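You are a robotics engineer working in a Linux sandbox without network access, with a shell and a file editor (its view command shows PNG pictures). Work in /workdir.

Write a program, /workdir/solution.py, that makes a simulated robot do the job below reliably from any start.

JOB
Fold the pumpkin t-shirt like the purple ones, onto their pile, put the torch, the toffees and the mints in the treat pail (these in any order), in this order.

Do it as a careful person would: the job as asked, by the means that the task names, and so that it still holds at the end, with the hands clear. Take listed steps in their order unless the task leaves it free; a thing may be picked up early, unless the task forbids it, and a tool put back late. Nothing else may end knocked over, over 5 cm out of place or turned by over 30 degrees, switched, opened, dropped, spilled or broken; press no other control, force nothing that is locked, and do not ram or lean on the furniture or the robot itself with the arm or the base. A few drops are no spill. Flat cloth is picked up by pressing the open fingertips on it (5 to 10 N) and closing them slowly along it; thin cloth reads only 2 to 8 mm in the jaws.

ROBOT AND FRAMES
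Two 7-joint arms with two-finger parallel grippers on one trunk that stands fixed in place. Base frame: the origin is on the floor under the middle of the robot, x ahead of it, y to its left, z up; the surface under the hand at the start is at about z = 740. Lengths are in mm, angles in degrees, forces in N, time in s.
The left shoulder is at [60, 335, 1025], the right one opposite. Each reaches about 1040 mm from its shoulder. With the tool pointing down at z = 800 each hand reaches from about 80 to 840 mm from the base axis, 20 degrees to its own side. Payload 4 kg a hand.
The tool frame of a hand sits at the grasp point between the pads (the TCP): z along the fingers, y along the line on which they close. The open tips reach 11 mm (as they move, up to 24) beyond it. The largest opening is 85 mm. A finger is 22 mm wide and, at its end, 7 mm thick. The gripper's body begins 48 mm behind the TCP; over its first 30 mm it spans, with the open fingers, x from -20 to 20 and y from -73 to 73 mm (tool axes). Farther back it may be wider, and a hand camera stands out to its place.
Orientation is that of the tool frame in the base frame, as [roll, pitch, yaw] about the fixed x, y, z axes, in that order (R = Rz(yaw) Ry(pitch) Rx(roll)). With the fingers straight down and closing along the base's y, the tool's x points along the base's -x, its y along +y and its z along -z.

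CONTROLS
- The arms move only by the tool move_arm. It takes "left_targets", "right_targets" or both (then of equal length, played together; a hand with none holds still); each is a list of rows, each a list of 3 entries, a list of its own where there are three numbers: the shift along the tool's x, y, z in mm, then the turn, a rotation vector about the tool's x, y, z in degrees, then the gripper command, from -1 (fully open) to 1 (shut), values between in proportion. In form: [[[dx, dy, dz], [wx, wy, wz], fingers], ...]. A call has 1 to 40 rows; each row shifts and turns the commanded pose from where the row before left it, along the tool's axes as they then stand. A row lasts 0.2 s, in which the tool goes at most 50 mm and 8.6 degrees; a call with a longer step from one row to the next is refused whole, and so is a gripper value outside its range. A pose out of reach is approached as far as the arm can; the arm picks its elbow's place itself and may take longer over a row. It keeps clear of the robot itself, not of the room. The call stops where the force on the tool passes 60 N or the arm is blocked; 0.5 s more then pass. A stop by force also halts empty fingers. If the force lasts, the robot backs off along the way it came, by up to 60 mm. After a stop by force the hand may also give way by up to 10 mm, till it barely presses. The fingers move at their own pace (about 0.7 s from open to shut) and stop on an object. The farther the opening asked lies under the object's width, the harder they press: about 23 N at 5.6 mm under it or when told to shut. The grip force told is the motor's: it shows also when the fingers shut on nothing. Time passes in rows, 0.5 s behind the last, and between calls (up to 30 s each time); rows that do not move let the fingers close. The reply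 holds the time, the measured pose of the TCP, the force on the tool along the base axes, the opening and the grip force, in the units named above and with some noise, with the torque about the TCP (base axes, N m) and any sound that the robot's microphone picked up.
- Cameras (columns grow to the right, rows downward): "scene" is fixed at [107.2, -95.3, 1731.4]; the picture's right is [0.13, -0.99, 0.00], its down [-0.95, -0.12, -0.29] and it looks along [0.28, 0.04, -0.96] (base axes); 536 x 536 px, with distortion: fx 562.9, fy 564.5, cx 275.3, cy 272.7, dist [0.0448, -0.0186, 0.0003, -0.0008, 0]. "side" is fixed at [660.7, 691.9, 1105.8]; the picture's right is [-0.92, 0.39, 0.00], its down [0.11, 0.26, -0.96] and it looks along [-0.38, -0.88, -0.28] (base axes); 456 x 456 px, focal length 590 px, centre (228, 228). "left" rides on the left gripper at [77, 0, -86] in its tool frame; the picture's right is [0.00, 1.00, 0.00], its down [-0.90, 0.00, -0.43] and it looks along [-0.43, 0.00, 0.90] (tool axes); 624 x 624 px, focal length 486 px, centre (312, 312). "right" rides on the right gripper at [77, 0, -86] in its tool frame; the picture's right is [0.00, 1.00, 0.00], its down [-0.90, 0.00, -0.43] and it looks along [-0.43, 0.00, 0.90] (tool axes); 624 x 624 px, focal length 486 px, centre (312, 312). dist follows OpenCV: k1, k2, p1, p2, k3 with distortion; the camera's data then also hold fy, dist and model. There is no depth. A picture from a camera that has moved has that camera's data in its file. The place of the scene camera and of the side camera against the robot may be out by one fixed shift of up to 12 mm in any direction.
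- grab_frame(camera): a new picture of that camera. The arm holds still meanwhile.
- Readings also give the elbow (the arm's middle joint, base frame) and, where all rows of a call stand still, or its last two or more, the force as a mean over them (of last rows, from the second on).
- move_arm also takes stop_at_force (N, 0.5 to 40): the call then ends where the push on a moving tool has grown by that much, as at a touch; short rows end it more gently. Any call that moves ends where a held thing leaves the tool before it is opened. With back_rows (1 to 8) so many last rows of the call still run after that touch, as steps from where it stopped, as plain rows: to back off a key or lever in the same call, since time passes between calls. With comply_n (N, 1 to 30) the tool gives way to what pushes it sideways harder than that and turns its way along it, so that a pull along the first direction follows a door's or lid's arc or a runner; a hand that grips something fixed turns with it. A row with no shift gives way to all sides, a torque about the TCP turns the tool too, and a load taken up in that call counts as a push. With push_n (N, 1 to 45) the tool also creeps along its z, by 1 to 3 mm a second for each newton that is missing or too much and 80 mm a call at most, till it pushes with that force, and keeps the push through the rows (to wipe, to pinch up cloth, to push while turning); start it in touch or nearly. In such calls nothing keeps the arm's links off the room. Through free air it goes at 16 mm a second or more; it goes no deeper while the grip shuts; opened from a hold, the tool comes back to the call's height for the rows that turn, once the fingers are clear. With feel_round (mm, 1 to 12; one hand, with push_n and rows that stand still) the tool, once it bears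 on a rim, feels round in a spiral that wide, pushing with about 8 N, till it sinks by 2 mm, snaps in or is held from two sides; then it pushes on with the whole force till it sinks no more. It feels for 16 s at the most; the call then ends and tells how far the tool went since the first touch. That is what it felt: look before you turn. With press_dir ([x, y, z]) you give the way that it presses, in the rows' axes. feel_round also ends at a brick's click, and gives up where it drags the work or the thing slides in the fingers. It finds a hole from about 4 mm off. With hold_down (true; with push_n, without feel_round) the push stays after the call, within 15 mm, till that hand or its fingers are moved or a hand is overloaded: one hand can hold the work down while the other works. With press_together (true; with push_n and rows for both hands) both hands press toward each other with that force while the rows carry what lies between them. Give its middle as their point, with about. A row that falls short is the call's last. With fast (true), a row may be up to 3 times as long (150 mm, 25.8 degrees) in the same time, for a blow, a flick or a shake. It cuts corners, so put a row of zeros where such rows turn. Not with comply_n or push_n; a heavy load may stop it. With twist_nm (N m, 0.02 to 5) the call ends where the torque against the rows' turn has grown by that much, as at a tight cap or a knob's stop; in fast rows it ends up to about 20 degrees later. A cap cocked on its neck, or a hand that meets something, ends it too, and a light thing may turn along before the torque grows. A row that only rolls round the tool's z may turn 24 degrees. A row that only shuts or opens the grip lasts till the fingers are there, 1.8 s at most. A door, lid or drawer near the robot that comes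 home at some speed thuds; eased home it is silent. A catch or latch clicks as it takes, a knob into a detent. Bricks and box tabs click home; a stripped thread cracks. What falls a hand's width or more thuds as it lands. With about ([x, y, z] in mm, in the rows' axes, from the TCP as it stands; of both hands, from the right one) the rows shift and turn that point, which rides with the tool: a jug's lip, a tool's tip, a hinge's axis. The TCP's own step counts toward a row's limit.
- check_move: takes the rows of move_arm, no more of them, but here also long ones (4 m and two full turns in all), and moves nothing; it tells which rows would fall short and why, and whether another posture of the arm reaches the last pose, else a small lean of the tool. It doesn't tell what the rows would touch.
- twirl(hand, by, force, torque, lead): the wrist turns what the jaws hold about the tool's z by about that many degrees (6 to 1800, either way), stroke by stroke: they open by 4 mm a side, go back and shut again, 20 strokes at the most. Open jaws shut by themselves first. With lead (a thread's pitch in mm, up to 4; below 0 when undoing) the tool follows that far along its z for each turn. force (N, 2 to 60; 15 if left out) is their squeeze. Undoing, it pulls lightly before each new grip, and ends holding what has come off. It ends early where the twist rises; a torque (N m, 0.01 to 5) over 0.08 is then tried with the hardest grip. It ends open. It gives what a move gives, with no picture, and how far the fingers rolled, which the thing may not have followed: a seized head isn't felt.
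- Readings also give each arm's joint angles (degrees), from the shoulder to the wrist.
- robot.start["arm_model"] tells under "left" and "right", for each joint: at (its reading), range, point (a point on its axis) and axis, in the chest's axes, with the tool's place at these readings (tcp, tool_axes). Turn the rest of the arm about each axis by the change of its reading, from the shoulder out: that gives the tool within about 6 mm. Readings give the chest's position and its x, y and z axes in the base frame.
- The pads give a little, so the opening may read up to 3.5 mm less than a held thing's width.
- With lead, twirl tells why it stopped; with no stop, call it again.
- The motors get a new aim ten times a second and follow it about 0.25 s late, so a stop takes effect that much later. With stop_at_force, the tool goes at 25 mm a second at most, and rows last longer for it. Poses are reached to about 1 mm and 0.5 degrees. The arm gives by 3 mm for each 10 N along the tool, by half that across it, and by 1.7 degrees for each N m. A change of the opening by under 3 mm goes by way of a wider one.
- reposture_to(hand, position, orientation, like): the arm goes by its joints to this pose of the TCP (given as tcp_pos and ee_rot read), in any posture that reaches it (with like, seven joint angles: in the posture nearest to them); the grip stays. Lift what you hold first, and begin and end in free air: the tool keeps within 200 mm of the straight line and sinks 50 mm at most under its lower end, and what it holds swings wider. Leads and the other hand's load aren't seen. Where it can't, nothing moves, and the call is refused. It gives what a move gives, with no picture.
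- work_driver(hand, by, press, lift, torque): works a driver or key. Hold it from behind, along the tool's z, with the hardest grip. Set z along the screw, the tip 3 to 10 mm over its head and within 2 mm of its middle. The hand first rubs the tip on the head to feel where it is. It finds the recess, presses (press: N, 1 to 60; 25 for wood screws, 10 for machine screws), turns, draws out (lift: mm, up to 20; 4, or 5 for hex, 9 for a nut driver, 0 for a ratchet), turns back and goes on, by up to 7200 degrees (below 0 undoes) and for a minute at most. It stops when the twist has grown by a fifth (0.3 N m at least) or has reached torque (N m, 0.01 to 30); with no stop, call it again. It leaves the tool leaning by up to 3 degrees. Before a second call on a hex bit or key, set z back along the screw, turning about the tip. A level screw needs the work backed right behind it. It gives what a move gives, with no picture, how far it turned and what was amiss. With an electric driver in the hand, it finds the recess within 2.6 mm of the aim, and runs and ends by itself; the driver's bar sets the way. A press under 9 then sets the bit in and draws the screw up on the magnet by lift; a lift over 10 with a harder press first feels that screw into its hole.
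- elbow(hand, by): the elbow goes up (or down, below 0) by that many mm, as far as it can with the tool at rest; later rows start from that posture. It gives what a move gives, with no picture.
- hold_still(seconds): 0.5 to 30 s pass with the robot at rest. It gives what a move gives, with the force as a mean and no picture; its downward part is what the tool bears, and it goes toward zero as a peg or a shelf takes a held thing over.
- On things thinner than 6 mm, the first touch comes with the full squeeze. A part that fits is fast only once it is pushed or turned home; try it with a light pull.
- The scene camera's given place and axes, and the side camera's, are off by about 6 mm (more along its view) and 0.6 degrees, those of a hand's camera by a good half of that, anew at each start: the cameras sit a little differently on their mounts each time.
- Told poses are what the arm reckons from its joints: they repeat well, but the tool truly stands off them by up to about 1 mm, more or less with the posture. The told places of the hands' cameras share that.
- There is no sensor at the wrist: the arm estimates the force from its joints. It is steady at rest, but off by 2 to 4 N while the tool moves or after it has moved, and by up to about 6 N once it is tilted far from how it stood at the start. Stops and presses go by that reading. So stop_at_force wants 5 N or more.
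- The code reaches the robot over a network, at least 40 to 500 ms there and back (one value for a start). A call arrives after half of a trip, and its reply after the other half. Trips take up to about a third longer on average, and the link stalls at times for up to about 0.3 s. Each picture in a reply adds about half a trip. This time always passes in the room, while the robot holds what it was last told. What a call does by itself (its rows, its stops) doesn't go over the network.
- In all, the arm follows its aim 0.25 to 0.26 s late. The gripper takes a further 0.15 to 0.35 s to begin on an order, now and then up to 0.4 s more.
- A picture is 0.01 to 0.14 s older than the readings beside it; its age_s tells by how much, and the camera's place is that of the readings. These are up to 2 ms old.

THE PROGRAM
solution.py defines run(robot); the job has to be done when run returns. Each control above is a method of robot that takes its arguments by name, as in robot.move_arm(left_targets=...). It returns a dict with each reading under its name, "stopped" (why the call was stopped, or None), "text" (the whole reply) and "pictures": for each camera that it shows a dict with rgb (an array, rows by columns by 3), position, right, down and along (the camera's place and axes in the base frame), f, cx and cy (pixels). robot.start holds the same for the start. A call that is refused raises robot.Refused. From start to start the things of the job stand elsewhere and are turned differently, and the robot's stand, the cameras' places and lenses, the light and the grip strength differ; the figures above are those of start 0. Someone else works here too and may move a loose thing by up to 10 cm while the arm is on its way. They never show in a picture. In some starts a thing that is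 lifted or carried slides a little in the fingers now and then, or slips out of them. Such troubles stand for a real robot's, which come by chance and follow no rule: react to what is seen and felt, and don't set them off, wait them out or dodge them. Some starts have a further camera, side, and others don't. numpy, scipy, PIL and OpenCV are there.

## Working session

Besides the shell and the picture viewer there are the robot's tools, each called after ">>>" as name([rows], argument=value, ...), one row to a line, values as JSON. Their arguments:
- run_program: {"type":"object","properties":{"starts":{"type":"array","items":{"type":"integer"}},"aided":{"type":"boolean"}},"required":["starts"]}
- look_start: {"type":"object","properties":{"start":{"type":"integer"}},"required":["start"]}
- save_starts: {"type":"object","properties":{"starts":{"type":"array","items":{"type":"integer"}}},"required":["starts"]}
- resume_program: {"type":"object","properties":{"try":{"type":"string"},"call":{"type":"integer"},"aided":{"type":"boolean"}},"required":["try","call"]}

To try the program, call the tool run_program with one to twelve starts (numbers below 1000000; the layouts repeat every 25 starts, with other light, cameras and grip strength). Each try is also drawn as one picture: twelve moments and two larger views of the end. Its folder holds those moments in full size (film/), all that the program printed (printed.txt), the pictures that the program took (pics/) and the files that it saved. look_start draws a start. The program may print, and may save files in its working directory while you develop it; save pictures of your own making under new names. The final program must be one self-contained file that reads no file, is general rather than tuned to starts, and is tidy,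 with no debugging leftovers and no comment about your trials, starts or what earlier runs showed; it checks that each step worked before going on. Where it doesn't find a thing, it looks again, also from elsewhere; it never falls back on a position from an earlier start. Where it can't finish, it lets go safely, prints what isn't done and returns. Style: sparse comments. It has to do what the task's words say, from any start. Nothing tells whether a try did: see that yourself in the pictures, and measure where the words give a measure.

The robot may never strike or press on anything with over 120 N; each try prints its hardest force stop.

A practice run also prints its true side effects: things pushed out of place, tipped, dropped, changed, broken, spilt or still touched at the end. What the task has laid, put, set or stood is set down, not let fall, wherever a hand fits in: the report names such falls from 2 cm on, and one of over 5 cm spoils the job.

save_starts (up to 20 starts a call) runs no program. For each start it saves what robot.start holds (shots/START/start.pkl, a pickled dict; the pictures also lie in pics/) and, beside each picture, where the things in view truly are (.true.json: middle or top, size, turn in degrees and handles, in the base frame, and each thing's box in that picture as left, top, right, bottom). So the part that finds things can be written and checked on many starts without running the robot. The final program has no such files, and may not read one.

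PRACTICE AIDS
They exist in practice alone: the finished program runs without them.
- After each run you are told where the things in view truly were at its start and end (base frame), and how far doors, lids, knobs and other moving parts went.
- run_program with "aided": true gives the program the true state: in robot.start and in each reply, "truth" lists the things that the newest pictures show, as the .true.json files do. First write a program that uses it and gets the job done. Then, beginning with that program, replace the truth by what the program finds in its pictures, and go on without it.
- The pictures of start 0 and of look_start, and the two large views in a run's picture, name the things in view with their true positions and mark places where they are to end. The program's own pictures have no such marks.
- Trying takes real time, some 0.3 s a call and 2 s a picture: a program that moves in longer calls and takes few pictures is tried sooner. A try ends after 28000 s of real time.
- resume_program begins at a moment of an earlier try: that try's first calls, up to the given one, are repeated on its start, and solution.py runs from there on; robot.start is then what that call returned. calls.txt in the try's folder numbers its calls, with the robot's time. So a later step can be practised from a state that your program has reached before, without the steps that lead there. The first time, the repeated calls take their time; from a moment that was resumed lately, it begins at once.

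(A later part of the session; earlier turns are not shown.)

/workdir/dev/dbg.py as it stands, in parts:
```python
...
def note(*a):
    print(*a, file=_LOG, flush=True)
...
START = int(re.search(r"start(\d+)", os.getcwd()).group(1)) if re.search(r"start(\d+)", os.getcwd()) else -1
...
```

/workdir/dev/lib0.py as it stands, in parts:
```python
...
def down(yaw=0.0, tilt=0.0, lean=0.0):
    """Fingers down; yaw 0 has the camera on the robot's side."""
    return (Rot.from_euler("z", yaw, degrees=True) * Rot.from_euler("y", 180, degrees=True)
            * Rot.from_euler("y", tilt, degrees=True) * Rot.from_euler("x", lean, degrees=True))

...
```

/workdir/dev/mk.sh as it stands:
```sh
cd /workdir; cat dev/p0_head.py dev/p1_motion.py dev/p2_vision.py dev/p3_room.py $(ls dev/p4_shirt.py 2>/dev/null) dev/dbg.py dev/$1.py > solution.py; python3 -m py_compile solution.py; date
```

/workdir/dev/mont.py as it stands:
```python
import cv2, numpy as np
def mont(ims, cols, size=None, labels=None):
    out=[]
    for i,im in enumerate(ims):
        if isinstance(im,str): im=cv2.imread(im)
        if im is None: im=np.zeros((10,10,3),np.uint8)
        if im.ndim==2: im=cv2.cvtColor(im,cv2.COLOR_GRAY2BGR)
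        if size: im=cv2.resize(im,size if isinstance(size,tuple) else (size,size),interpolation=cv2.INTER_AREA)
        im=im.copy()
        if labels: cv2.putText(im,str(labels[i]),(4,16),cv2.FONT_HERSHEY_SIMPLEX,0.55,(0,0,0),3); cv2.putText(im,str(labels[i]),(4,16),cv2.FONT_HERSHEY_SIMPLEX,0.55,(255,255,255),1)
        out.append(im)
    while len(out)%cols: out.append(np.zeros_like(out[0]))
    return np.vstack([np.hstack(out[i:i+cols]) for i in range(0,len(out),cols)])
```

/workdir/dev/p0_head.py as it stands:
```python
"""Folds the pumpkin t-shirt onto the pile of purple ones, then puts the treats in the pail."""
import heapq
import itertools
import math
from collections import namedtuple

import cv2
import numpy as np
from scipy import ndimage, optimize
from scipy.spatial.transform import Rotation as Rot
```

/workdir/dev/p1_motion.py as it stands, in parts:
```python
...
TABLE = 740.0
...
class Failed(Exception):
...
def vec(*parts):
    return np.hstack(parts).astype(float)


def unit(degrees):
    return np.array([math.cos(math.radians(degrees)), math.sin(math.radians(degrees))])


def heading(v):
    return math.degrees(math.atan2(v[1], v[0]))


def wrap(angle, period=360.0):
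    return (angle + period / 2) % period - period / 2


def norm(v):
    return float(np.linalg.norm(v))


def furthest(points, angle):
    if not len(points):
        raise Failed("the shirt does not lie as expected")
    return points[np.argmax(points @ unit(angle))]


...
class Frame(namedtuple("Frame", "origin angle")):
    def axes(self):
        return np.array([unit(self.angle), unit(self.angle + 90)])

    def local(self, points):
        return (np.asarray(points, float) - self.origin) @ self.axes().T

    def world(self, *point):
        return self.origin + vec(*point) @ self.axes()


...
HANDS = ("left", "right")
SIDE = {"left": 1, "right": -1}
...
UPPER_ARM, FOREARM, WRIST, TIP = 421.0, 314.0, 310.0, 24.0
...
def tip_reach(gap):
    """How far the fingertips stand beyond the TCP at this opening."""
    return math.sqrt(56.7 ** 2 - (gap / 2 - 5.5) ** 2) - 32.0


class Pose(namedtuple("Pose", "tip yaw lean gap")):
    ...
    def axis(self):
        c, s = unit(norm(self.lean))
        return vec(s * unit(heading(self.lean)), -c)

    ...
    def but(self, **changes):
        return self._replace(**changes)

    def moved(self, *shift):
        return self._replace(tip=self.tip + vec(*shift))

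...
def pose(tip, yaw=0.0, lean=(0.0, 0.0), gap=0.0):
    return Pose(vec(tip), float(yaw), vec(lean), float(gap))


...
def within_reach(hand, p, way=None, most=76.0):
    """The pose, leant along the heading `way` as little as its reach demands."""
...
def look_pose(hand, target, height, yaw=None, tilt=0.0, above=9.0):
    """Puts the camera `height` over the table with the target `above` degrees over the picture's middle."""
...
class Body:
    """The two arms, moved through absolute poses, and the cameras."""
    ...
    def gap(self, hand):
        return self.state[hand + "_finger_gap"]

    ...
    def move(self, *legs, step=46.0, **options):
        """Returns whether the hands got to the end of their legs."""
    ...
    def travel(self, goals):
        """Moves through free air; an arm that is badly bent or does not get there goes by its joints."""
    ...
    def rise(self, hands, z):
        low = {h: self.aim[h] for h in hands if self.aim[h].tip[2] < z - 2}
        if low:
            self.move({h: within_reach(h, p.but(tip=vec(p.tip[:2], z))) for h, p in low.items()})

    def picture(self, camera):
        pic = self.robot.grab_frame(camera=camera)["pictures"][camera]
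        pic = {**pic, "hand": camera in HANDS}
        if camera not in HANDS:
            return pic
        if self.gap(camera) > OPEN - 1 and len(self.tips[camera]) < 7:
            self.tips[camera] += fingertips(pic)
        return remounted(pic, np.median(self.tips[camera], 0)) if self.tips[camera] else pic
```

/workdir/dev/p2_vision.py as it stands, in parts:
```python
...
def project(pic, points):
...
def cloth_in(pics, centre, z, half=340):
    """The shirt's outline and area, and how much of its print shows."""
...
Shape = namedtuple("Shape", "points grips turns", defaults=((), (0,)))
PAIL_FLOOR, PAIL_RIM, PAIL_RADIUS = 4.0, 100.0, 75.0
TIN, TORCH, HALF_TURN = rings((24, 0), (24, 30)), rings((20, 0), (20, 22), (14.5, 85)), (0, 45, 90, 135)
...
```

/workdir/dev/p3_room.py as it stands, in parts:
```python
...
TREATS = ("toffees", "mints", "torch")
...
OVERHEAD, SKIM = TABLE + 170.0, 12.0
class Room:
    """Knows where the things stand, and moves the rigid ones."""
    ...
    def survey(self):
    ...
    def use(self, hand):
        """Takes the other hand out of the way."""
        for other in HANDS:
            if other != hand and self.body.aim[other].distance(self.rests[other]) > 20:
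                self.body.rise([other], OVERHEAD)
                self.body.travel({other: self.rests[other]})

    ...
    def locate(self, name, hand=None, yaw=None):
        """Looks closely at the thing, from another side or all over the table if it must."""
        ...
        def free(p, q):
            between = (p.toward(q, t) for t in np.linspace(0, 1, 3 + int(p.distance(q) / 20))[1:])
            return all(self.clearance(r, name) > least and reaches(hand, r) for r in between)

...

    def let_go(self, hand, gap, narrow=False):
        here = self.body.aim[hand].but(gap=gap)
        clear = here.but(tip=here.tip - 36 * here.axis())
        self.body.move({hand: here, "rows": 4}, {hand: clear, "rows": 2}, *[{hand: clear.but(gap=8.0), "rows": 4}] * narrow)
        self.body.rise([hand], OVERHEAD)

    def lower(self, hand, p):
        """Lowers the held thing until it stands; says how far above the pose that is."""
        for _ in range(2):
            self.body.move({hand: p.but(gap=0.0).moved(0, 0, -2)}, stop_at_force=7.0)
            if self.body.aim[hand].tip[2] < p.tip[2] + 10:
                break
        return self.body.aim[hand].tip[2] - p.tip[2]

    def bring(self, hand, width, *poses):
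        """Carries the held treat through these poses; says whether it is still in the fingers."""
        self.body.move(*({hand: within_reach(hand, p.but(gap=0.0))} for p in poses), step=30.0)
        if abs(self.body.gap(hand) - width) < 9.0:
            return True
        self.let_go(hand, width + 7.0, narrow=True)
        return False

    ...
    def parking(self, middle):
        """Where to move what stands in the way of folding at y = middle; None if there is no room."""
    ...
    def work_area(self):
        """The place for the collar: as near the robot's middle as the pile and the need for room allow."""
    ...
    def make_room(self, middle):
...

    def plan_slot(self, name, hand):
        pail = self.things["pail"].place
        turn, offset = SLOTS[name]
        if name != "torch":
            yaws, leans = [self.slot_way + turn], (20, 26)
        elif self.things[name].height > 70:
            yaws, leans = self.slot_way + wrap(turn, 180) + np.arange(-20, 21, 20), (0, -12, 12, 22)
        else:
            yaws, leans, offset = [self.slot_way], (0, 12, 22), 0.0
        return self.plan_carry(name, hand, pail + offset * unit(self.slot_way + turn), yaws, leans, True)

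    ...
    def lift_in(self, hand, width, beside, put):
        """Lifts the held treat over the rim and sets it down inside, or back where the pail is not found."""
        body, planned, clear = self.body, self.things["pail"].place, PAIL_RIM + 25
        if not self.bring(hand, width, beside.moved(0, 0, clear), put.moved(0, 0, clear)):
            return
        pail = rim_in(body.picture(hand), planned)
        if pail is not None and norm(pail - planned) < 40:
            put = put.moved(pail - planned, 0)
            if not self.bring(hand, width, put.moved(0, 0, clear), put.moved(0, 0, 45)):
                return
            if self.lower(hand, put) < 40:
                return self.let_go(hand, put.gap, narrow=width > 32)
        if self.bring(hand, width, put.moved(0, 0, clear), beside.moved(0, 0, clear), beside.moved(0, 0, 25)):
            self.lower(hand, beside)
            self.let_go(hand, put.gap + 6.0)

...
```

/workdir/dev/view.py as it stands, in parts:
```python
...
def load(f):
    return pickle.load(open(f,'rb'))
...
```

```bash
cd /workdir/runs; grep -v "travel<\|settle<\| pic \|rise<" 017_start825/log.txt | cut -c1-210 | tail -52; grep -H "left the tool" 017*/log.txt | cut -c1-140
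```

```text
   find pail [553.2 373.7] 7 0 2
   find pail [552.3 371.9] 0 0 2
#68 [116.7 175s] shift_pail<ready_pail l:[575,444,857] y-17 l[-2,-5] F[2.0,0.6,-0.4] g39.6 j[-42,52,-54,79,37,71,4] 
#69 [119.2 178s] shift_pail<ready_pail l:[576,444,812] y-17 l[-2,-5] F[0.3,0.7,-1.2] g39.6 j[-41,55,-51,81,39,65,3] 
#70 [121.4 181s] shift_pail<ready_pail l:[575,443,813] y-17 l[-2,-5] F[0.7,-0.7,1.9] g3.1 j[-42,55,-51,81,38,66,3] 
#71 [125.9 190s] shift_pail<ready_pail l:[573,60,813] y-17 l[-2,-6] F[1.7,1.6,1.6] g3.1 j[2,56,-48,74,36,64,-33] 
#72 [128.7 193s] let_go<shift_pail<ready_pail l:[574,64,847] y-17 l[-1,-5] F[0.8,1.2,-1.8] g40.8 j[2,54,-49,72,36,68,-32] 
   find pail [553.4  -5. ] -3 0 2
   find toffees [705.4 406.5] 1 0 2
   find toffees [704.5 406.4] 0 0 2
#80 [140.6 211s] take<put_in_pail l:[707,410,776] y66 l[8,19] F[0.7,-0.6,-1.8] g76.8 j[-6,56,-17,70,42,55,-94] 
#81 [142.5 212s] take<put_in_pail l:[708,411,740] y66 l[8,19] F[-1.4,0.9,-0.8] g76.8 j[-5,59,-16,70,43,52,-96] 
#82 [144.6 215s] take<put_in_pail l:[707,409,747] y66 l[8,19] F[-1.3,0.0,-1.1] g47.2 j[-5,58,-16,70,42,52,-95] 
#83 [147.8 220s] bring<put_in_pail l:[583,159,759] y40 l[15,13] F[1.4,1.1,-1.7] g47.2 j[17,48,-20,94,52,45,-110] 
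#84 [150.1 224s] bring<lift_in<put_in_pail l:[579,17,876] y40 l[15,13] F[0.1,0.6,-0.5] g47.2 j[29,48,-26,70,42,71,-104] 
   rim [553.4  -5. ] [553.2  -4.2]
#86 [151.7 227s] bring<lift_in<put_in_pail l:[578,18,796] y40 l[16,13] F[0.5,0.7,-1.6] g47.2 j[30,53,-24,75,46,62,-110] 
#87 [154.1 231s] lower<lift_in<put_in_pail l:[579,18,749] y40 l[15,13] F[0.1,0.3,-0.3] g47.2 j[31,57,-21,76,47,57,-112] 
#88 [158.3 235s] let_go<lift_in<put_in_pail l:[569,10,783] y40 l[16,13] F[-0.6,1.7,-1.3] g7.6 j[31,54,-23,76,46,60,-112] 
   find pail [553.3  -4.7] -2 0 2
   find mints [809.6 325.3] 133 0 2
   find mints [809.  325.4] 134 0 2
#96 [170.5 255s] take<put_in_pail l:[812,325,773] y-47 l[14,-14] F[1.1,0.4,-0.3] g64.3 j[-21,75,-55,44,42,62,36] 
#97 [172.3 257s] take<put_in_pail l:[812,326,742] y-47 l[14,-14] F[1.3,1.2,-0.6] g64.3 j[-22,77,-54,45,43,60,36] 
#98 [173.9 258s] take<put_in_pail l:[811,326,747] y-47 l[14,-14] F[1.1,0.7,-1.0] g0.0 j[-22,76,-54,45,42,60,37] 
#99 [176.9 261s] let_go<take<put_in_pail l:[803,336,781] y-47 l[14,-14] F[0.9,1.4,-0.8] g64.0 j[-24,74,-56,47,43,62,36] 
   find mints [757.6 384.7] 134 0 2
   find mints [757.8 384.6] 134 0 2
   find mints [757.4 384.7] 134 0 2
#107 [186.0 276s] take<put_in_pail l:[760,384,772] y-46 l[18,-18] F[0.3,1.1,-1.0] g64.0 j[-38,72,-60,64,44,51,36] 
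#108 [187.8 278s] take<put_in_pail l:[761,384,742] y-46 l[18,-18] F[0.7,0.4,-1.8] g64.0 j[-37,74,-58,65,45,48,37] 
#109 [189.8 281s] take<put_in_pail l:[759,386,746] y-46 l[18,-18] F[0.5,1.2,-2.8] g36.0 j[-38,74,-59,65,45,48,37] 
#110 [193.4 287s] bring<put_in_pail l:[638,140,757] y-109 l[-9,-24] F[2.3,2.3,-1.4] g36.0 j[-19,79,-71,62,46,72,77] 
#111 [196.2 292s] bring<lift_in<put_in_pail l:[544,-31,873] y-109 l[-8,-24] F[1.7,0.6,-0.8] g36.0 j[-6,66,-74,71,42,68,54] 
   rim [553.3  -4.7] [552.1  -5.4]
#113 [197.7 295s] bring<lift_in<put_in_pail l:[543,-32,793] y-110 l[-8,-24] F[1.8,0.2,0.0] g36.0 j[-6,72,-69,75,45,59,55] 
#114 [200.3 301s] lower<lift_in<put_in_pail SHORT l:[544,-31,754] y-109 l[-8,-24] F[3.2,0.5,0.8] g36.0 j[-5,75,-68,76,48,56,54] !! stopped in row 2 (left hand): the force on the tool changed by as much as was a
#115 [203.6 305s] let_go<lift_in<put_in_pail l:[549,-17,786] y-110 l[-9,-24] F[1.3,0.1,-1.1] g36.0 j[-8,72,-70,75,45,60,56] 
   find pail [552.    9.2] -2 0 2
   find torch [705.7 311.7] -3 0 2
   find torch [707.6 311. ] 2 0 2
#123 [213.4 321s] take<put_in_pail l:[706,312,832] y-2 l[0,0] F[0.5,0.6,-1.1] g57.1 j[-8,59,-27,51,23,75,-11] 
#124 [215.4 323s] take<put_in_pail l:[706,312,797] y-2 l[0,0] F[1.2,-0.2,-1.0] g57.1 j[-8,61,-26,54,24,70,-11] 
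#125 [217.9 326s] take<put_in_pail l:[707,312,800] y-2 l[0,0] F[0.3,-0.5,-1.8] g27.6 j[-8,60,-26,53,23,71,-11] 
#126 [219.9 329s] bring<put_in_pail l:[635,153,814] y-29 l[0,0] F[1.8,1.1,-1.6] g27.6 j[2,54,-32,67,28,66,-5] 
#127 [222.4 333s] bring<lift_in<put_in_pail l:[528,39,932] y-30 l[0,0] F[0.5,1.3,-1.5] g27.6 j[13,42,-36,70,24,75,-19] 
   rim [552.    9.2] [551.5   9.3]
#129 [224.1 338s] bring<lift_in<put_in_pail l:[528,38,851] y-30 l[0,-1] F[1.2,1.1,-2.1] g27.6 j[14,46,-34,78,26,64,-21] 
#130 [225.7 340s] lower<lift_in<put_in_pail SHORT l:[528,38,839] y-30 l[0,-1] F[0.8,1.3,-0.5] g27.6 j[13,47,-34,79,27,62,-22] !! stopped in row 1 (left hand): the force on the tool changed by as much as was ask
#131 [226.8 342s] lower<lift_in<put_in_pail SHORT l:[528,38,839] y-30 l[0,-1] F[0.5,0.9,1.0] g27.6 j[13,47,-34,78,27,62,-22] !! stopped in row 1 (left hand): the force on the tool changed by as much as was aske
#132 [228.9 345s] let_go<lift_in<put_in_pail l:[528,39,875] y-29 l[0,0] F[0.4,1.5,-2.0] g36.8 j[14,45,-35,76,26,67,-21] 
   find pail [552.3   9.3] -1 0 2
```

```bash
cd /workdir/dev; python3 - <<'EOF'
s=open('p1_motion.py').read()
s=s.replace('''    def picture(self, camera):
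        pic = self.robot''','''    def open(self, hands, gap):
        """Opens the fingers on the spot; says whether they got there."""
        here = {h: self.aim[h].but(gap=gap) for h in hands}
        for _ in range(3):
            self.move(here, {**here, "rows": 2})
            if all(self.gap(h) > gap - 2.0 for h in hands):
                return True
        return False

    def picture(self, camera):
        pic = self.robot''')
open('p1_motion.py','w').write(s)
s=open('p3_room.py').read()
old=s[s.index("    def let_go(self"):s.index("    def lower(self")]
s=s.replace(old,'''    def let_go(self, hand, gap):
        body = self.body
        wedged = not body.open([hand], gap)
        here = body.aim[hand]
        body.move({hand: here.but(tip=here.tip - 36 * here.axis()), "rows": 2})
        if wedged:
            body.move({hand: body.aim[hand].but(gap=max(gap - 25.0, 0.0)), "rows": 4})
        body.rise([hand], OVERHEAD)

''')
s=s.replace(", narrow=True)",")").replace(", narrow=width > 32)",")")
s=s.replace('''        elif self.things[name].height > 70:
            yaws, leans = self.slot_way''','''        elif self.things[name].height > 70:
            turn = self.widest_gap(turn, offset)
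            yaws, leans = self.slot_way''')
s=s.replace('''    def plan_slot(self''','''    def widest_gap(self, usual, offset):
        """The direction in the pail that the treats in it leave most free."""
        pail = self.things["pail"].place
        inside = [t for n, t in self.things.items() if n in TREATS and norm(t.place - pail) < PAIL_RADIUS]
        if not inside or any(t.trust < 2 for t in inside):
            return usual
        hulls = [cv2.convexHull((t.place + t.shape.points[:, :2] @ Frame(t.place, t.turn).axes()).astype(np.float32)) for t in inside]
        spots = {turn: tuple(pail + offset * unit(self.slot_way + turn)) for turn in range(0, 360, 5)}
        return min(spots, key=lambda turn: max(cv2.pointPolygonTest(hull, spots[turn], True) for hull in hulls))

    def plan_slot(self''')
open('p3_room.py','w').write(s)
EOF
for f in e7 e8 e9 e11; do echo "== $f"; cat $f.py; done; ls ../runs | cut -c1-3 | uniq -c | tr '\n' ' '
```

```text
== e7
def run(robot):
    b = Body(robot)
    yc = -90; x0 = 270
    b.settle("right", pose((480, -200, 1050), 0, (15, 0)))
    b.settle("left", PARK["left"])
    o = overview(b, x0 + 240, yc)
    f = flat_frame(o)
    note(f)
    fold_side(b, f, o, -1)
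    o = overview(b, x0 + 240, yc)
    fold_side(b, f, o, 1)
    o = overview(b, x0 + 240, yc, z=746)
    fold_half(b, f, o)
    o = overview(b, x0 + 340, yc, 400, z=750)
    r = robot.check_move(right_targets=[[[0, 0, 100], [0, 0, 0], 0], [[600, 0, 0], [0, 0, 0], 0]])
    note({k: v for k, v in r.items() if k != "pictures"})
== e8
def run(robot):
    V = START // 25 - 8
    b = Body(robot)
    yc = -68; x0 = 285
    stage1(b, yc, x0)
    o = overview(b, x0 + 280, yc)
    stage2(b, o, yc, x0, *[(128, (60, 752, 0)), (128, (70, 785, 10)), (142, (70, 752, 0))][V // 4])
    o = overview(b, x0 + 230, yc, 560)
    f = flat_frame(o)
    opt = [dict(opening=18, inset=0, tilt=35), dict(opening=30, inset=-6, tilt=35),
           dict(opening=30, inset=2, along=True, tilt0=20, tilt=45), dict(opening=30, inset=2, along=True, tilt=20)][V % 4]
    fold_side(b, f, o, -1, shots=True, **opt)
    o = overview(b, x0 + 230, yc, 560)
    fold_side(b, f, o, 1, **opt)
    o = overview(b, x0 + 230, yc, 560, z=746)
    fold_half(b, f, o)
    o = overview(b, x0 + 340, yc, 450, z=750)
== e9
def run(robot):
    V = START // 25 - 20
    b = Body(robot)
    yc = -72; x0 = 290
    stage1(b, yc, x0)
    o = overview(b, x0 + 280, yc)
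    stage2(b, o, yc, x0, narrow=82 if V < 4 else None)
    look = lambda z=742: overview(b, x0 + 220, yc, 620, z)
    o = look()
    f = flat_frame(o)
    if untuck(b, f, o, V % 3):
        o = look()
        if V % 3 == 0:
            pull_sleeves(b, f, o)
            o = look()
    f = flat_frame(o)
    fold_side(b, f, o, -1, arc=[0.6, 0.4][V % 2])
    o = look()
    fold_side(b, f, o, 1, arc=[0.6, 0.4][V % 2])
    o = look(746)
    fold_half(b, f, o)
    o = overview(b, x0 + 340, yc, 450, z=755)
    transfer(b, o, Frame(vec(516, -432), -3.0), [0, 1, 2, 0][V % 4])
    overview(b, 516, -432, 450)
== e11
def run(robot):
    b = Body(robot)
    T = {}
    def keep():
        for t in b.state.get("truth") or []:
            if "centre" in t: T[t["name"]] = t
    keep()
    def shoot(*cams):
        for c in cams:
            b.picture(c); keep()
    A = {"left": look_pose("left", (560, 250), 560, -90, 5), "right": look_pose("right", (560, -310), 560, 90, 5)}
    B = {"left": look_pose("left", (560, 600), 560, 0, 3), "right": look_pose("right", (560, -680), 560, 0, 3)}
    for h in HANDS:
        b.settle(h, B[h])
    b.move(B)
    shoot("left", "right", "scene")
    b.travel(A)
    shoot("left", "right")
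    heap = T["pumpkin t-shirt"]["centre"]; pile = T["folded t-shirt"]["centre"]
    az = lambda h, p: float(np.clip(azimuth(h, p), -60, 60))
    L = lambda n, H: look_pose("left", T[n]["centre"], H, az("left", T[n]["centre"]))
    b.travel({"right": look_pose("right", pile, 430, az("right", pile)), "left": L("treat pail", 400)})
    shoot("left", "right")
    for n in ("torch", "toffees", "mints"):
        b.travel({"left": L(n, 300)})
        shoot("left")
    b.travel({"left": A["left"]})
    b.travel({"right": look_pose("right", heap, 430, az("right", heap))})
    shoot("right")
      1 002       1 004       1 005       1 006       2 007       1 008       8 009       8 010       1 011      12 012      12 013       1 014      12 015       8 016       6 017 
```

```bash
cd /workdir/dev; cat > p4_shirt.py <<'EOF'
# ---------------------------------------------------------------- the shirt's outline

def cuff_of(outline):
    """The ends of the heap's clearest cuff: a straight edge of a cuff's length between two sharp corners."""
    corners = cv2.approxPolyDP(outline.astype(np.float32), 5.0, True)[:, 0].astype(float)
    if cv2.contourArea(corners.astype(np.float32), True) < 0:
        corners = corners[::-1]
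    best = (-np.inf, None)
    for a, b in itertools.permutations(corners, 2):
        if not 70 < norm(b - a) < 120:
            continue
        o = Frame(a, heading(b - a)).local(outline)
        edge = o[(o[:, 0] > 8) & (o[:, 0] < norm(b - a) - 8) & (o[:, 1] < 22)]
        if len(edge) < 40 or o[:, 1].min() < -7:
            continue
        flare = np.ptp(o[o[:, 1] < 30, 0]) - norm(b - a)
        best = max(best, (-flare - 8 * abs(edge[:, 1]).mean(), (a, b)), key=lambda c: c[0])
    return best
EOF
cat > t_heap.py <<'EOF'
import sys,os,glob,pickle,json,time; os.chdir('/tmp'); sys.path.insert(0,'/workdir/dev')
exec(''.join(open(f'/workdir/dev/{n}.py').read() for n in ('p0_head','p1_motion','p2_vision','p4_shirt')))
np.set_printoptions(suppress=True, linewidth=200, precision=0)
from mont import mont
ims=[]
for r in sorted(glob.glob('/workdir/runs/015_*')):
    f=sorted(glob.glob(r+'/v*pkl'))[-1]
    d=pickle.load(open(f,'rb')); p=d['pic']; p['hand']=True
    k=int(r.split('start')[-1])%25
    t=[t for j in glob.glob(f'/workdir/shots/{k}/pics/*.true.json') for t in json.load(open(j))['things'] if t['name']=='pumpkin t-shirt'][0]
    c=vec(t['centre'][:2]); oc=np.array(t['own_corners']); th=heading(oc[3]-oc[2])-121.6
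    F=Frame(c,th)
    cl=cloth_in([p],c,743,200)
    sc,(a,b)=cuff_of(cl.outline)
    cf=Frame(a,heading(b-a)); A=cf.world(21,14); n=cf.angle+90
    B=furthest(cl.outline,n+5)+7*unit(n+135)
    print(k,round(th),round(sc),cl.area,round(norm(b-a)),'n-th',round(wrap(n-th)),'A',F.local(A)-(-49,89),'B',F.local(B)-(78,-84),'mid',F.local((cl.outline.min(0)+cl.outline.max(0))/2))
    im=p['rgb'][...,::-1].copy()
    for q,col in ((a,(255,0,0)),(b,(255,255,0)),(A,(0,255,0)),(B,(0,255,0)),(F.world(-49,89),(255,255,255)),(F.world(78,-84),(255,255,255))):
        cv2.circle(im,tuple(project(p,vec(q,743)).astype(int).tolist()),4,col,-1)
    u,v=project(p,vec(c,743)).astype(int); ims.append(im[max(v-170,0):v+170,u-170:u+170])
cv2.imwrite('/workdir/viz/m.png',mont(ims,6,250))
EOF
python3 t_heap.py
```

```text
0 -5 -87 29871 74 n-th 91 A [  72. -167.] B [-129.  187.] mid [-1.  5.]
1 0 -63 33053 83 n-th -47 A [-7.  2.] B [-2.  8.] mid [-7. 15.]
2 12 -90 31622 80 n-th 92 A [  76. -156.] B [-119.  199.] mid [ 4. 20.]
3 -3 -96 30146 76 n-th 91 A [  67. -162.] B [-134.  192.] mid [-8. 10.]
4 -11 -97 32780 75 n-th 93 A [  73. -164.] B [-17. 203.] mid [6. 6.]
5 0 -83 30140 80 n-th 90 A [  67. -171.] B [-130.  180.] mid [-4. -0.]Traceback (most recent call last):
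  File "/workdir/dev/t_heap.py", line 14, in <module>
    sc,(a,b)=cuff_of(cl.outline)
                     ^^^^^^^^^^
AttributeError: 'NoneType' object has no attribute 'outline'
```

View /workdir/viz/m.png

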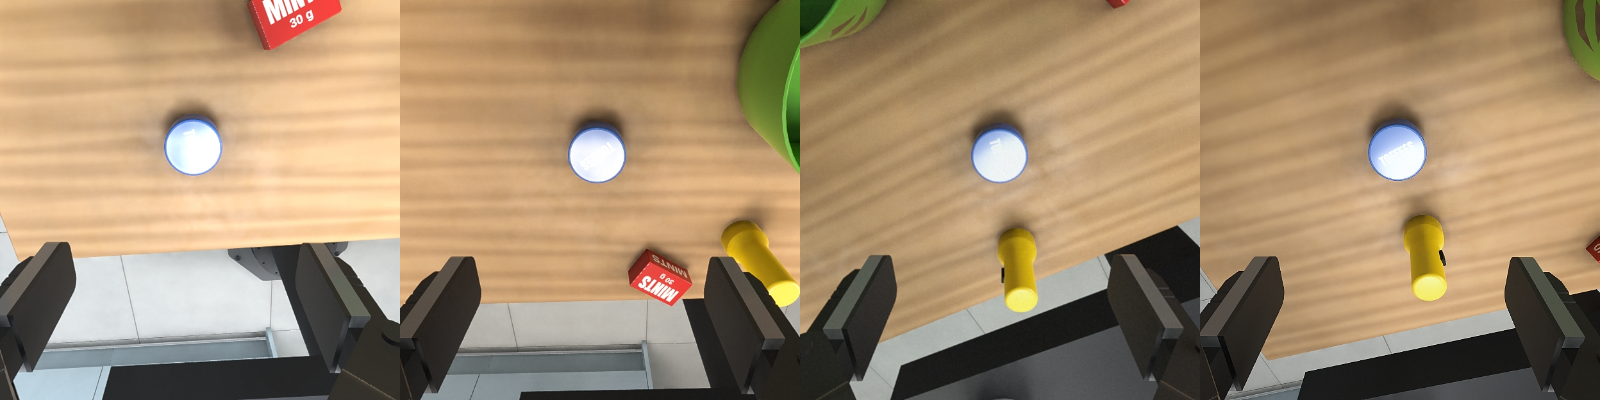

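```bash
cd /workdir/dev; python3 - <<'EOF'
s=open('t_heap.py').read()
s=s.replace("    sc,(a,b)=","    if cl is None or 'right' not in f: continue\n    sc,(a,b)=")
s=s.replace("    im=p['rgb']","    im=p['rgb']",1).replace("    for q,col in","    cv2.polylines(im,[project(p,np.c_[cl.outline,np.full(len(cl.outline),743)]).astype(np.int32)],True,(0,0,0),1)\n    for q,col in")
s=s.replace("mont(ims,6,250)","mont(ims,5,320)")
open('t_heap.py','w').write(s)
EOF
python3 t_heap.py
```

```text
0 -5 -87 29871 74 n-th 91 A [  72. -167.] B [-129.  187.] mid [-1.  5.]
1 0 -63 33053 83 n-th -47 A [-7.  2.] B [-2.  8.] mid [-7. 15.]
2 12 -90 31622 80 n-th 92 A [  76. -156.] B [-119.  199.] mid [ 4. 20.]
3 -3 -96 30146 76 n-th 91 A [  67. -162.] B [-134.  192.] mid [-8. 10.]
4 -11 -97 32780 75 n-th 93 A [  73. -164.] B [-17. 203.] mid [6. 6.]
5 0 -83 30140 80 n-th 90 A [  67. -171.] B [-130.  180.] mid [-4. -0.]
7 -33 -44 29722 92 n-th -46 A [ 1. -5.] B [2. 4.] mid [12.  7.]
8 13 -47 29654 89 n-th -43 A [-1. -8.] B [3. 1.] mid [-2.  8.]
10 -3 -47 29289 91 n-th -46 A [ 2. -2.] B [2. 9.] mid [-3. 10.]
11 -14 -41 30109 80 n-th -50 A [-3. -7.] B [ 0. -3.] mid [3. 3.]
```

View /workdir/viz/m.png

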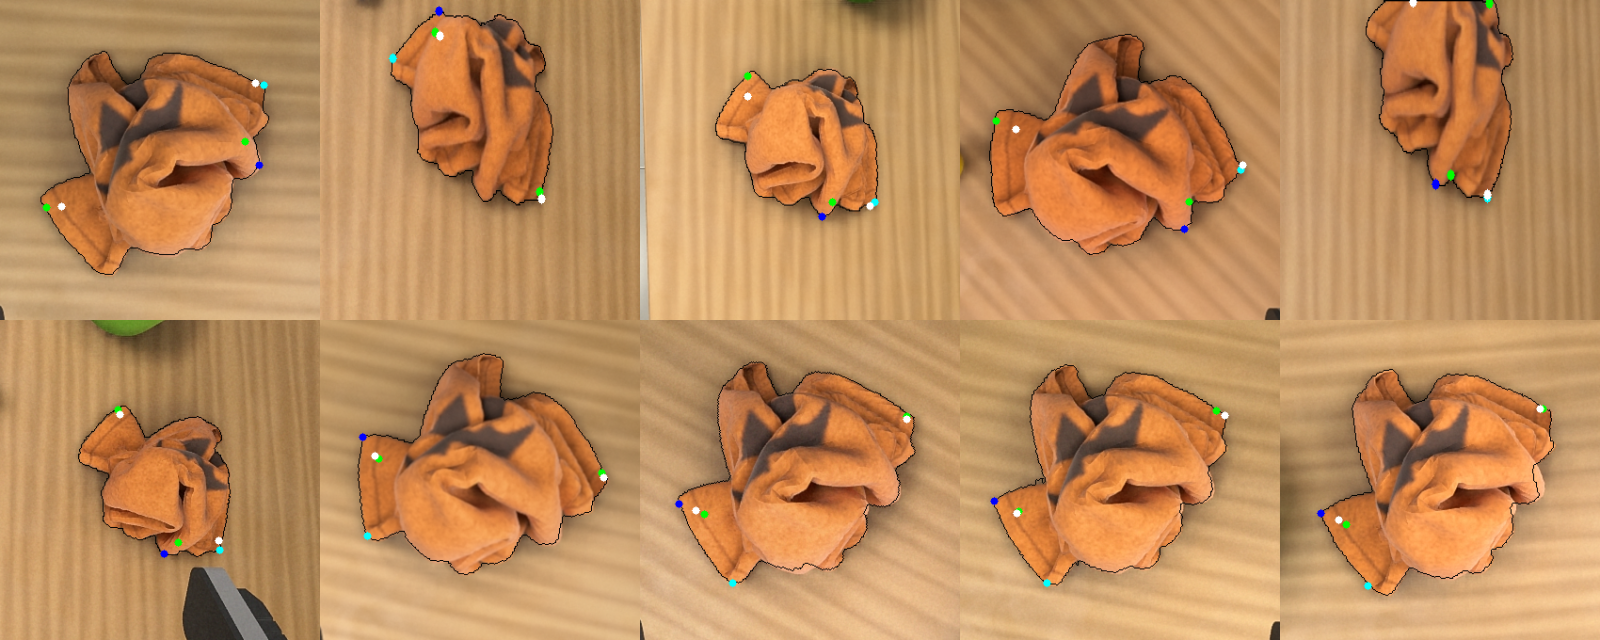

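```bash
cd /workdir/dev; cat > p4_shirt.py <<'EOF'
def cuff_of(outline):
    """A frame on the heap's clearest cuff, a straight stretch between two sharp corners, and how clear it is."""
    found = []
    for angle in range(0, 360, 2):
        o = Frame(outline[0], angle).local(outline)
        edge, band = (o[o[:, 1] < o[:, 1].min() + depth, 0] for depth in (8, 24))
        length = len(np.unique(edge // 2)) * 2
        found.append((min(length, 90) - 2 * (np.ptp(band) - length), Frame(Frame(outline[0], angle).world(edge.min(), o[:, 1].min() + 2), angle)))
    return max(found, key=lambda f: f[0])
EOF
python3 - <<'EOF'
s=open('t_heap.py').read()
s=s.replace("sc,(a,b)=cuff_of(cl.outline)","sc,cf=cuff_of(cl.outline); a=cf.origin; b=cf.world(90,0)")
s=s.replace("for r in sorted(glob.glob('/workdir/runs/015_*')):\n    f=sorted(glob.glob(r+'/v*pkl'))[-1]","for r,f in [(r,f) for r in sorted(glob.glob('/workdir/runs/01[56]_*')) for f in sorted(glob.glob(r+'/v*right.pkl'))[:(12 if '015' in r else 2)]]:")
s=s.replace("    sc,cf=","    uv=project(p,vec(c,743)); off=norm(p['position'][:2]-c)\n    if off>200 or max(abs(uv-312))>170: continue\n    sc,cf=")
s=s.replace("print(k,round(th)","print(k,round(off),round(th)").replace("round(norm(b-a)),","").replace("mont(ims,5,320)","mont(ims[:24],8,200)")
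open('t_heap.py','w').write(s)
EOF
python3 t_heap.py
```

```text
0 174 -5 79 30171 n-th -45 A [-3.  1.] B [1. 5.] mid [-1.  7.]
0 69 -5 81 29871 n-th -43 A [-5. -2.] B [-1.  1.] mid [-1.  5.]
3 67 -3 81 30146 n-th -43 A [-10.   3.] B [-3.  8.] mid [-8. 10.]
7 68 -33 84 29722 n-th -43 A [-3. -1.] B [2. 4.] mid [12.  7.]
8 68 13 85 29654 n-th -47 A [ 1. -2.] B [3. 1.] mid [-2.  8.]
10 194 -3 83 29785 n-th -43 A [-7. -2.] B [-4.  5.] mid [-7.  7.]
10 66 -3 87 29289 n-th -43 A [-3.  2.] B [2. 9.] mid [-3. 10.]
11 80 -14 84 29395 n-th -44 A [ 0. -1.] B [4. 2.] mid [9. 7.]
11 68 -14 87 30109 n-th -44 A [-6. -4.] B [-0. -3.] mid [3. 3.]
0 122 -5 84 29866 n-th -43 A [-4.  0.] B [-0.  5.] mid [-2.  7.]
7 176 -33 84 30821 n-th -45 A [-4. -2.] B [-0.  3.] mid [11.  7.]
```

```bash
cd /workdir/dev; cat > p4_shirt.py <<'EOF'
# ---------------------------------------------------------------- the shirt's outline

# A flat shirt: how far its top edge lies behind the collar's peaks, by distance from its middle.
TOP_EDGE = ([0, 25, 42, 52, 68, 90, 130], [13, 11, 4, -1, 13, 24, 41])
SHOULDER_SEAM, CLOTH = 128.0, TABLE + 2.0
Box = namedtuple("Box", "frame length width fill")


def cuff_of(outline):
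    """A frame on the heap's clearest cuff, a straight stretch between two sharp corners, and how clear it is."""
    found = []
    for angle in range(0, 360, 2):
        frame = Frame(outline[0], angle)
        o = frame.local(outline)
        edge, band = (o[o[:, 1] < o[:, 1].min() + depth, 0] for depth in (8, 24))
        length = 2 * len(np.unique(edge // 2))
        found.append((min(length, 90) - 2 * (np.ptp(band) - length), Frame(frame.world(edge.min(), o[:, 1].min() + 2), angle)))
    return max(found, key=lambda f: f[0])


def edge_at(o, across, toward):
    """The outline's point at this second coordinate, on the edge that faces `toward`."""
    return furthest(o[abs(o[:, 1] - across) < 2.5], toward)


def collar_of(outline, guess):
    """A frame at the collar with its first axis toward the hem, and how badly the top edge fits a flat shirt's."""
    o = guess.local(outline)
    across = np.arange(-180, 181)
    depth = np.array([o[abs(o[:, 1] - t) < 1.5, 0].min(initial=500.0) for t in across])
    fits = []
    for middle in range(-60, 61):
        near = abs(across - middle) <= 120
        t = across[near] - middle
        rest = depth[near] - np.interp(abs(t), *TOP_EDGE)
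        slope, offset = np.polyfit(t, rest, 1)
        frame = Frame(guess.world(offset, middle), guess.angle - math.degrees(math.atan(slope)))
        fits.append((float(np.std(rest - slope * t)), frame))
    return min(fits, key=lambda f: f[0])[::-1]


def flat_frame(outline):
    """The frame of a shirt spread with its collar toward the robot, from its sides, hem and collar."""
    frame = Frame(outline.mean(0), 0.0)
    for _ in range(3):
        o = frame.local(outline)
        end = o[:, 0].max()
        sides = [[furthest(o[abs(o[:, 0] - s) < 2], side * 90) for s in np.arange(end - 190, end - 45, 5)] for side in (1, -1)]
        slope, offset = np.polyfit(*np.mean(sides, 0).T, 1)
        frame = Frame(frame.world(0, offset), frame.angle + math.degrees(math.atan(slope)))
    collar, misfit = collar_of(outline, frame)
    hem = np.mean([furthest(outline, frame.angle + side * 45) for side in (1, -1)], 0)
    return Frame(collar.origin, heading(hem - collar.origin)), misfit


def box_of(outline):
    middle, size, angle = cv2.minAreaRect(outline.astype(np.float32))
    frame = Frame(vec(middle), wrap(angle, 90))
    return Box(frame, *np.ptp(frame.local(outline), axis=0), cv2.contourArea(outline.astype(np.float32)) / np.prod(size))


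# ---------------------------------------------------------------- folding

def pinch_pose(hand, point, yaw, tilt=0.0, z=CLOTH):
    """A pose that puts both fingertips on the point: it leans only across the closing line."""
    for turn in (0, 12, -12, 24, -24, 36, -36):
        try:
            return within_reach(hand, pose(vec(point, z), yaw + turn, unit(yaw + turn) * tilt), yaw + turn, 55.0)
        except Failed:
            continue
    raise Failed(f"the {hand} hand cannot reach the shirt")


class Shirt:
    """Spreads the shirt face down with its collar at `area`, folds it and lays it on the pile."""

    def __init__(self, room, area):
        self.room, self.body = room, room.body
        self.x, self.y = area

    def look(self, z=CLOTH):
        body, centre = self.body, vec(self.x + 220, self.y)
        body.rise(HANDS, OVERHEAD)
        for height in (480, 560):
            body.travel({h: look_pose(h, centre + (0, SIDE[h] * 110), height, -SIDE[h] * 90) for h in HANDS})
            cloth = cloth_in([body.picture(h) for h in HANDS], centre, z)
            if cloth:
                return cloth
        raise Failed("the shirt is not in view")

    def look_at(self, place, z, yaw=None):
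        self.room.use("right")
        self.body.rise(["right"], OVERHEAD)
        self.body.travel({"right": look_pose("right", place, 430, yaw, above=5)})
        return cloth_in([self.body.picture("right")], place, z, 260)

    def pinch(self, at, opening, in_turn=False):
        """Presses the open fingertips on the cloth at these poses and shuts them along it."""
        body = self.body
        hover = {h: within_reach(h, p.but(tip=vec(p.tip[:2], OVERHEAD), gap=opening)) for h, p in at.items()}
        for goals in [{h: p} for h, p in hover.items()] if in_turn else [hover]:
            body.travel(goals)
        empty = list(at)
        for deeper in (0.0, 1.5, 3.0):
            def pressed(gap):
                corners = {h: 7 * unit(norm(at[h].lean))[1] + 4 * (1 - unit(norm(at[h].lean))[0]) for h in empty}
                return {h: at[h].but(gap=gap).moved(0, 0, corners[h] - 4.6 - deeper + tip_reach(gap) - TIP) for h in empty}
            wide = opening + 6 * deeper
            over, near = ({h: at[h].but(gap=wide).moved(0, 0, z) for h in empty} for z in (30 if deeper else 60, 8))
            if body.move(over, near, {**pressed(wide), "rows": 2}, pressed(0.0), pressed(0.0)):
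                empty = [h for h in empty if not self.holds(h)]
            if not empty:
                return True
            body.open(empty, wide)
        self.release(list(at), opening)
        return False

    def holds(self, hand):
        return 1.2 < self.body.gap(hand) < 25.0

    def release(self, hands, gap, back=0.0):
        body = self.body
        body.open(hands, gap)
        away = {h: body.aim[h].but(tip=body.aim[h].tip - back * body.aim[h].axis()) for h in hands}
        body.move(away, {h: within_reach(h, p.moved(0, 0, 80)) for h, p in away.items()})

    def unfurl(self):
        """Takes the heap by its two sleeves, and draws it out over the table with the shoulders ahead."""
        room, body = self.room, self.body
        for _ in range(4):
            cloth = self.look_at(room.heap, CLOTH + 1) if room.heap is not None else None
            if not cloth:
                room.survey()
                continue
            before, room.heap = room.heap, (cloth.outline.min(0) + cloth.outline.max(0)) / 2
            if norm(room.heap - before) < 60:
                break
        else:
            raise Failed("the shirt cannot be found")
        _, cuff = cuff_of(cloth.outline)
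        inward = cuff.angle + 90
        grips = [(cuff.world(21, 14), inward, 20.0, CLOTH + 0.5),
                 (furthest(cloth.outline, inward + 5) + 7 * unit(inward + 135), inward + 45, 0.0, CLOTH)]
        grips.sort(key=lambda grip: -grip[0][1])
        at = {h: pinch_pose(h, point, wrap(yaw, 180), tilt, z) for h, (point, yaw, tilt, z) in zip(HANDS, grips)}
        if not self.pinch(at, 40.0, in_turn=True):
            return

        def both(ahead, half, z, lean):
            return {h: within_reach(h, pose((self.x + ahead, self.y + SIDE[h] * half, TABLE + z), 0, (lean, 0))) for h in HANDS}
        body.move({h: within_reach(h, p.moved(0, 0, 80)) for h, p in at.items()}, both(145, 205, 350, 30), both(65, 195, 330, 30),
                  both(345, 195, 100, 20), both(245, 195, 10, 10), step=45.0)
        self.release(HANDS, 30.0)
        room.heap = None

    def lay(self, collar, outline, slide=0.0):
        """Hangs the shirt from its shoulders, and lays it out toward the robot with its front down."""
        o = collar.local(outline)
        spots = sorted((collar.world(edge_at(o, side * SHOULDER_SEAM, 180) + (6, 0)) for side in (1, -1)), key=lambda p: -p[1])
        at = {h: pinch_pose(h, p, -SIDE[h] * 75, 25.0, CLOTH + 0.5) for h, p in zip(HANDS, spots)}
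        if not self.pinch(at, 35.0):
            return

        def both(ahead, z, lean):
            return {h: within_reach(h, pose((self.x + ahead, self.y + SIDE[h] * (SHOULDER_SEAM - 1), TABLE + z), -SIDE[h] * 80,
                                            (lean, -SIDE[h] * 20)), 0) for h in HANDS}
        self.body.move({h: within_reach(h, p.moved(0, 0, 80)) for h, p in at.items()}, both(435 + slide, 420, 40))
        self.body.move(both(405 + slide, 390, 38), both(85 + slide, 60, 5), both(10, 12, 0), step=45.0)
        self.release(HANDS, 30.0)

    def fold_side(self, frame, outline, side, hem_half=96.0, top_half=107.0):
        """One hand takes the hem's corner and the other the sleeve; both swing over the crease."""
        o = frame.local(outline)
        own, other = HANDS[::side]
        out = frame.angle + side * 90
        spots = {own: edge_at(o, furthest(o, side * 45)[1] - side * 19, 0) - (5, 0),
                 other: furthest(o[o[:, 0] < 200], side * 112) - (0, side * 4)}
        at = {own: pinch_pose(own, frame.world(spots[own]), frame.angle, 15.0),
              other: pinch_pose(other, frame.world(spots[other]), out, 25.0)}
        if not self.pinch(at, 30.0, in_turn=True):
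            return False
        legs = []
        for angle in range(30, 181, 30):
            legs.append({})
            for hand, half in ((own, hem_half), (other, top_half)):
                flap = abs(spots[hand][1]) - 4 - half
                c, s = flap * unit(angle)
                tip = vec(frame.world(spots[hand][0], side * (half + c)), CLOTH + 2 + 0.6 * s + 14 * min(angle / 90, 1))
                lean = at[hand].lean + (unit(out) * (45 if hand == other else 30) - at[hand].lean) * angle / 180
                legs[-1][hand] = within_reach(hand, at[hand].but(tip=tip, lean=lean))
        self.body.move(*legs, step=30.0)
        self.release(HANDS, 28.0, back=25.0)
        return True

    def fold_half(self, frame, outline, over=16.0):
        """Swings the shoulders over onto the hem."""
        o = frame.local(outline)
        end = o[:, 0].max()
        top, hem = ([furthest(o[(o[:, 0] > a) & (o[:, 0] < b)], side * 90)[1] for side in (1, -1)] for a, b in ((0, 45), (end - 60, end)))
        shift, crease = np.mean(hem) - np.mean(top), (end + over) / 2
        spots = {h: edge_at(o, t - SIDE[h] * 14, 180) + (6, 0) for h, t in zip(HANDS, top)}
        at = {h: pinch_pose(h, frame.world(p), frame.angle - SIDE[h] * 100, 27.0, CLOTH + 2.5) for h, p in spots.items()}
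        if not self.pinch(at, 35.0):
            return False
        legs = []
        for angle in (20, 45, 70, 95, 120, 145, 165, 180):
            legs.append({})
            for hand, (along, across) in spots.items():
                c, s = (crease - along) * unit(angle)
                tip = vec(frame.world(crease - c - 15 * angle / 180, across + shift * angle / 180),
                          CLOTH + 4 + 0.75 * s + 16 * min(angle / 90, 1))
                legs[-1][hand] = within_reach(hand, at[hand].but(tip=tip), frame.angle)
        self.body.move(*legs, step=40.0)
        self.release(HANDS, 26.0, back=25.0)
        return True

    def carry(self, box, level, goal):
        """Hangs the folded shirt from its crease, and lays it on the pile from the far edge on."""
        body, hand, half = self.body, "right", box.length / 2
        self.room.use(hand)
        at = pinch_pose(hand, box.frame.world(12 - half, 0), box.frame.angle - 90, 0.0, level + 5)
        if not self.pinch({hand: at}, 55.0):
            return False

        def over(frame, along, z, lean):
            return {hand: within_reach(hand, pose(vec(frame.world(along, 0), z), frame.angle - 90, unit(frame.angle) * lean), frame.angle)}
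        top = TABLE + PILE_HEIGHT
        body.move({hand: within_reach(hand, at.moved(28 * unit(box.frame.angle), 105))}, over(box.frame, half - 40, top + 250, 0),
                  over(goal, half + 15, top + 250, 0), step=35.0)
        body.move(over(goal, half + 5, top + 2 * half - 20, 0), over(goal, 60 - half, top + 48, 15), over(goal, 18 - half, top + 15, 20), step=25.0)
        self.release([hand], 45.0, back=25.0)
        return True

EOF
sed -i 's/^PAIL_FLOOR, PAIL_RIM, PAIL_RADIUS = 4.0, 100.0, 75.0/PAIL_FLOOR, PAIL_RIM, PAIL_RADIUS, PILE_HEIGHT = 4.0, 100.0, 75.0, 42.0/' p2_vision.py
cat > e13.py <<'EOF'
def describe(tag, c, frame=None):
    if frame is None:
        note("SHIRT", tag, "area", c.area, "printed", c.printed); return
    o = frame.local(c.outline)
    span = [[round(furthest(o[abs(o[:, 0] - s) < 3], k * 90)[1]) for s in (50, 100, 160, 220, 300, 400) if (abs(o[:, 0] - s) < 3).any()] for k in (1, -1)]
    note("SHIRT", tag, "area", c.area, "printed", c.printed, "s", o[:, 0].min().round(), o[:, 0].max().round(), "sides", span)
def run(robot):
    V = (START // 25) % 3
    body = Body(robot)
    room = Room(body)
    room.survey()
    area = room.work_area()
    note("area", area, room.parking(area[1]))
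    room.make_room(area[1])
    sh = Shirt(room, area)
    sh.unfurl()
    c = sh.look(); describe("unfurled", c)
    collar, misfit = collar_of(c.outline, Frame(vec(c.outline[:, 0].max(), sh.y), 180.0))
    note("SHIRT collar", collar, misfit)
    sh.lay(collar, c.outline, slide=[0, 30, 60][V])
    c = sh.look(); f, misfit = flat_frame(c.outline); describe(f"laid V{V} {f} {misfit:.1f}", c, f)
    for side in (-1, 1):
        sh.fold_side(f, c.outline, side)
        c = sh.look(CLOTH + 2); describe("side", c, f)
    sh.fold_half(f, c.outline)
    c = sh.look(CLOTH + 6); box = box_of(c.outline); describe(f"half {box}", c)
    pile = room.locate("pile", "right")
    goal = Frame(pile.place, wrap(pile.turn, 180))
    note("SHIRT goal", goal)
    sh.carry(box, TABLE, goal)
    c = sh.look_at(goal.origin, TABLE + PILE_HEIGHT + 15); b2 = box_of(c.outline)
    describe(f"piled {goal.local(b2.frame.origin)} {b2.frame.angle - goal.angle:.1f} {b2[1:]}", c)
EOF
sh mk.sh e13
```

```text
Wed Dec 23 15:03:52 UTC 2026
```

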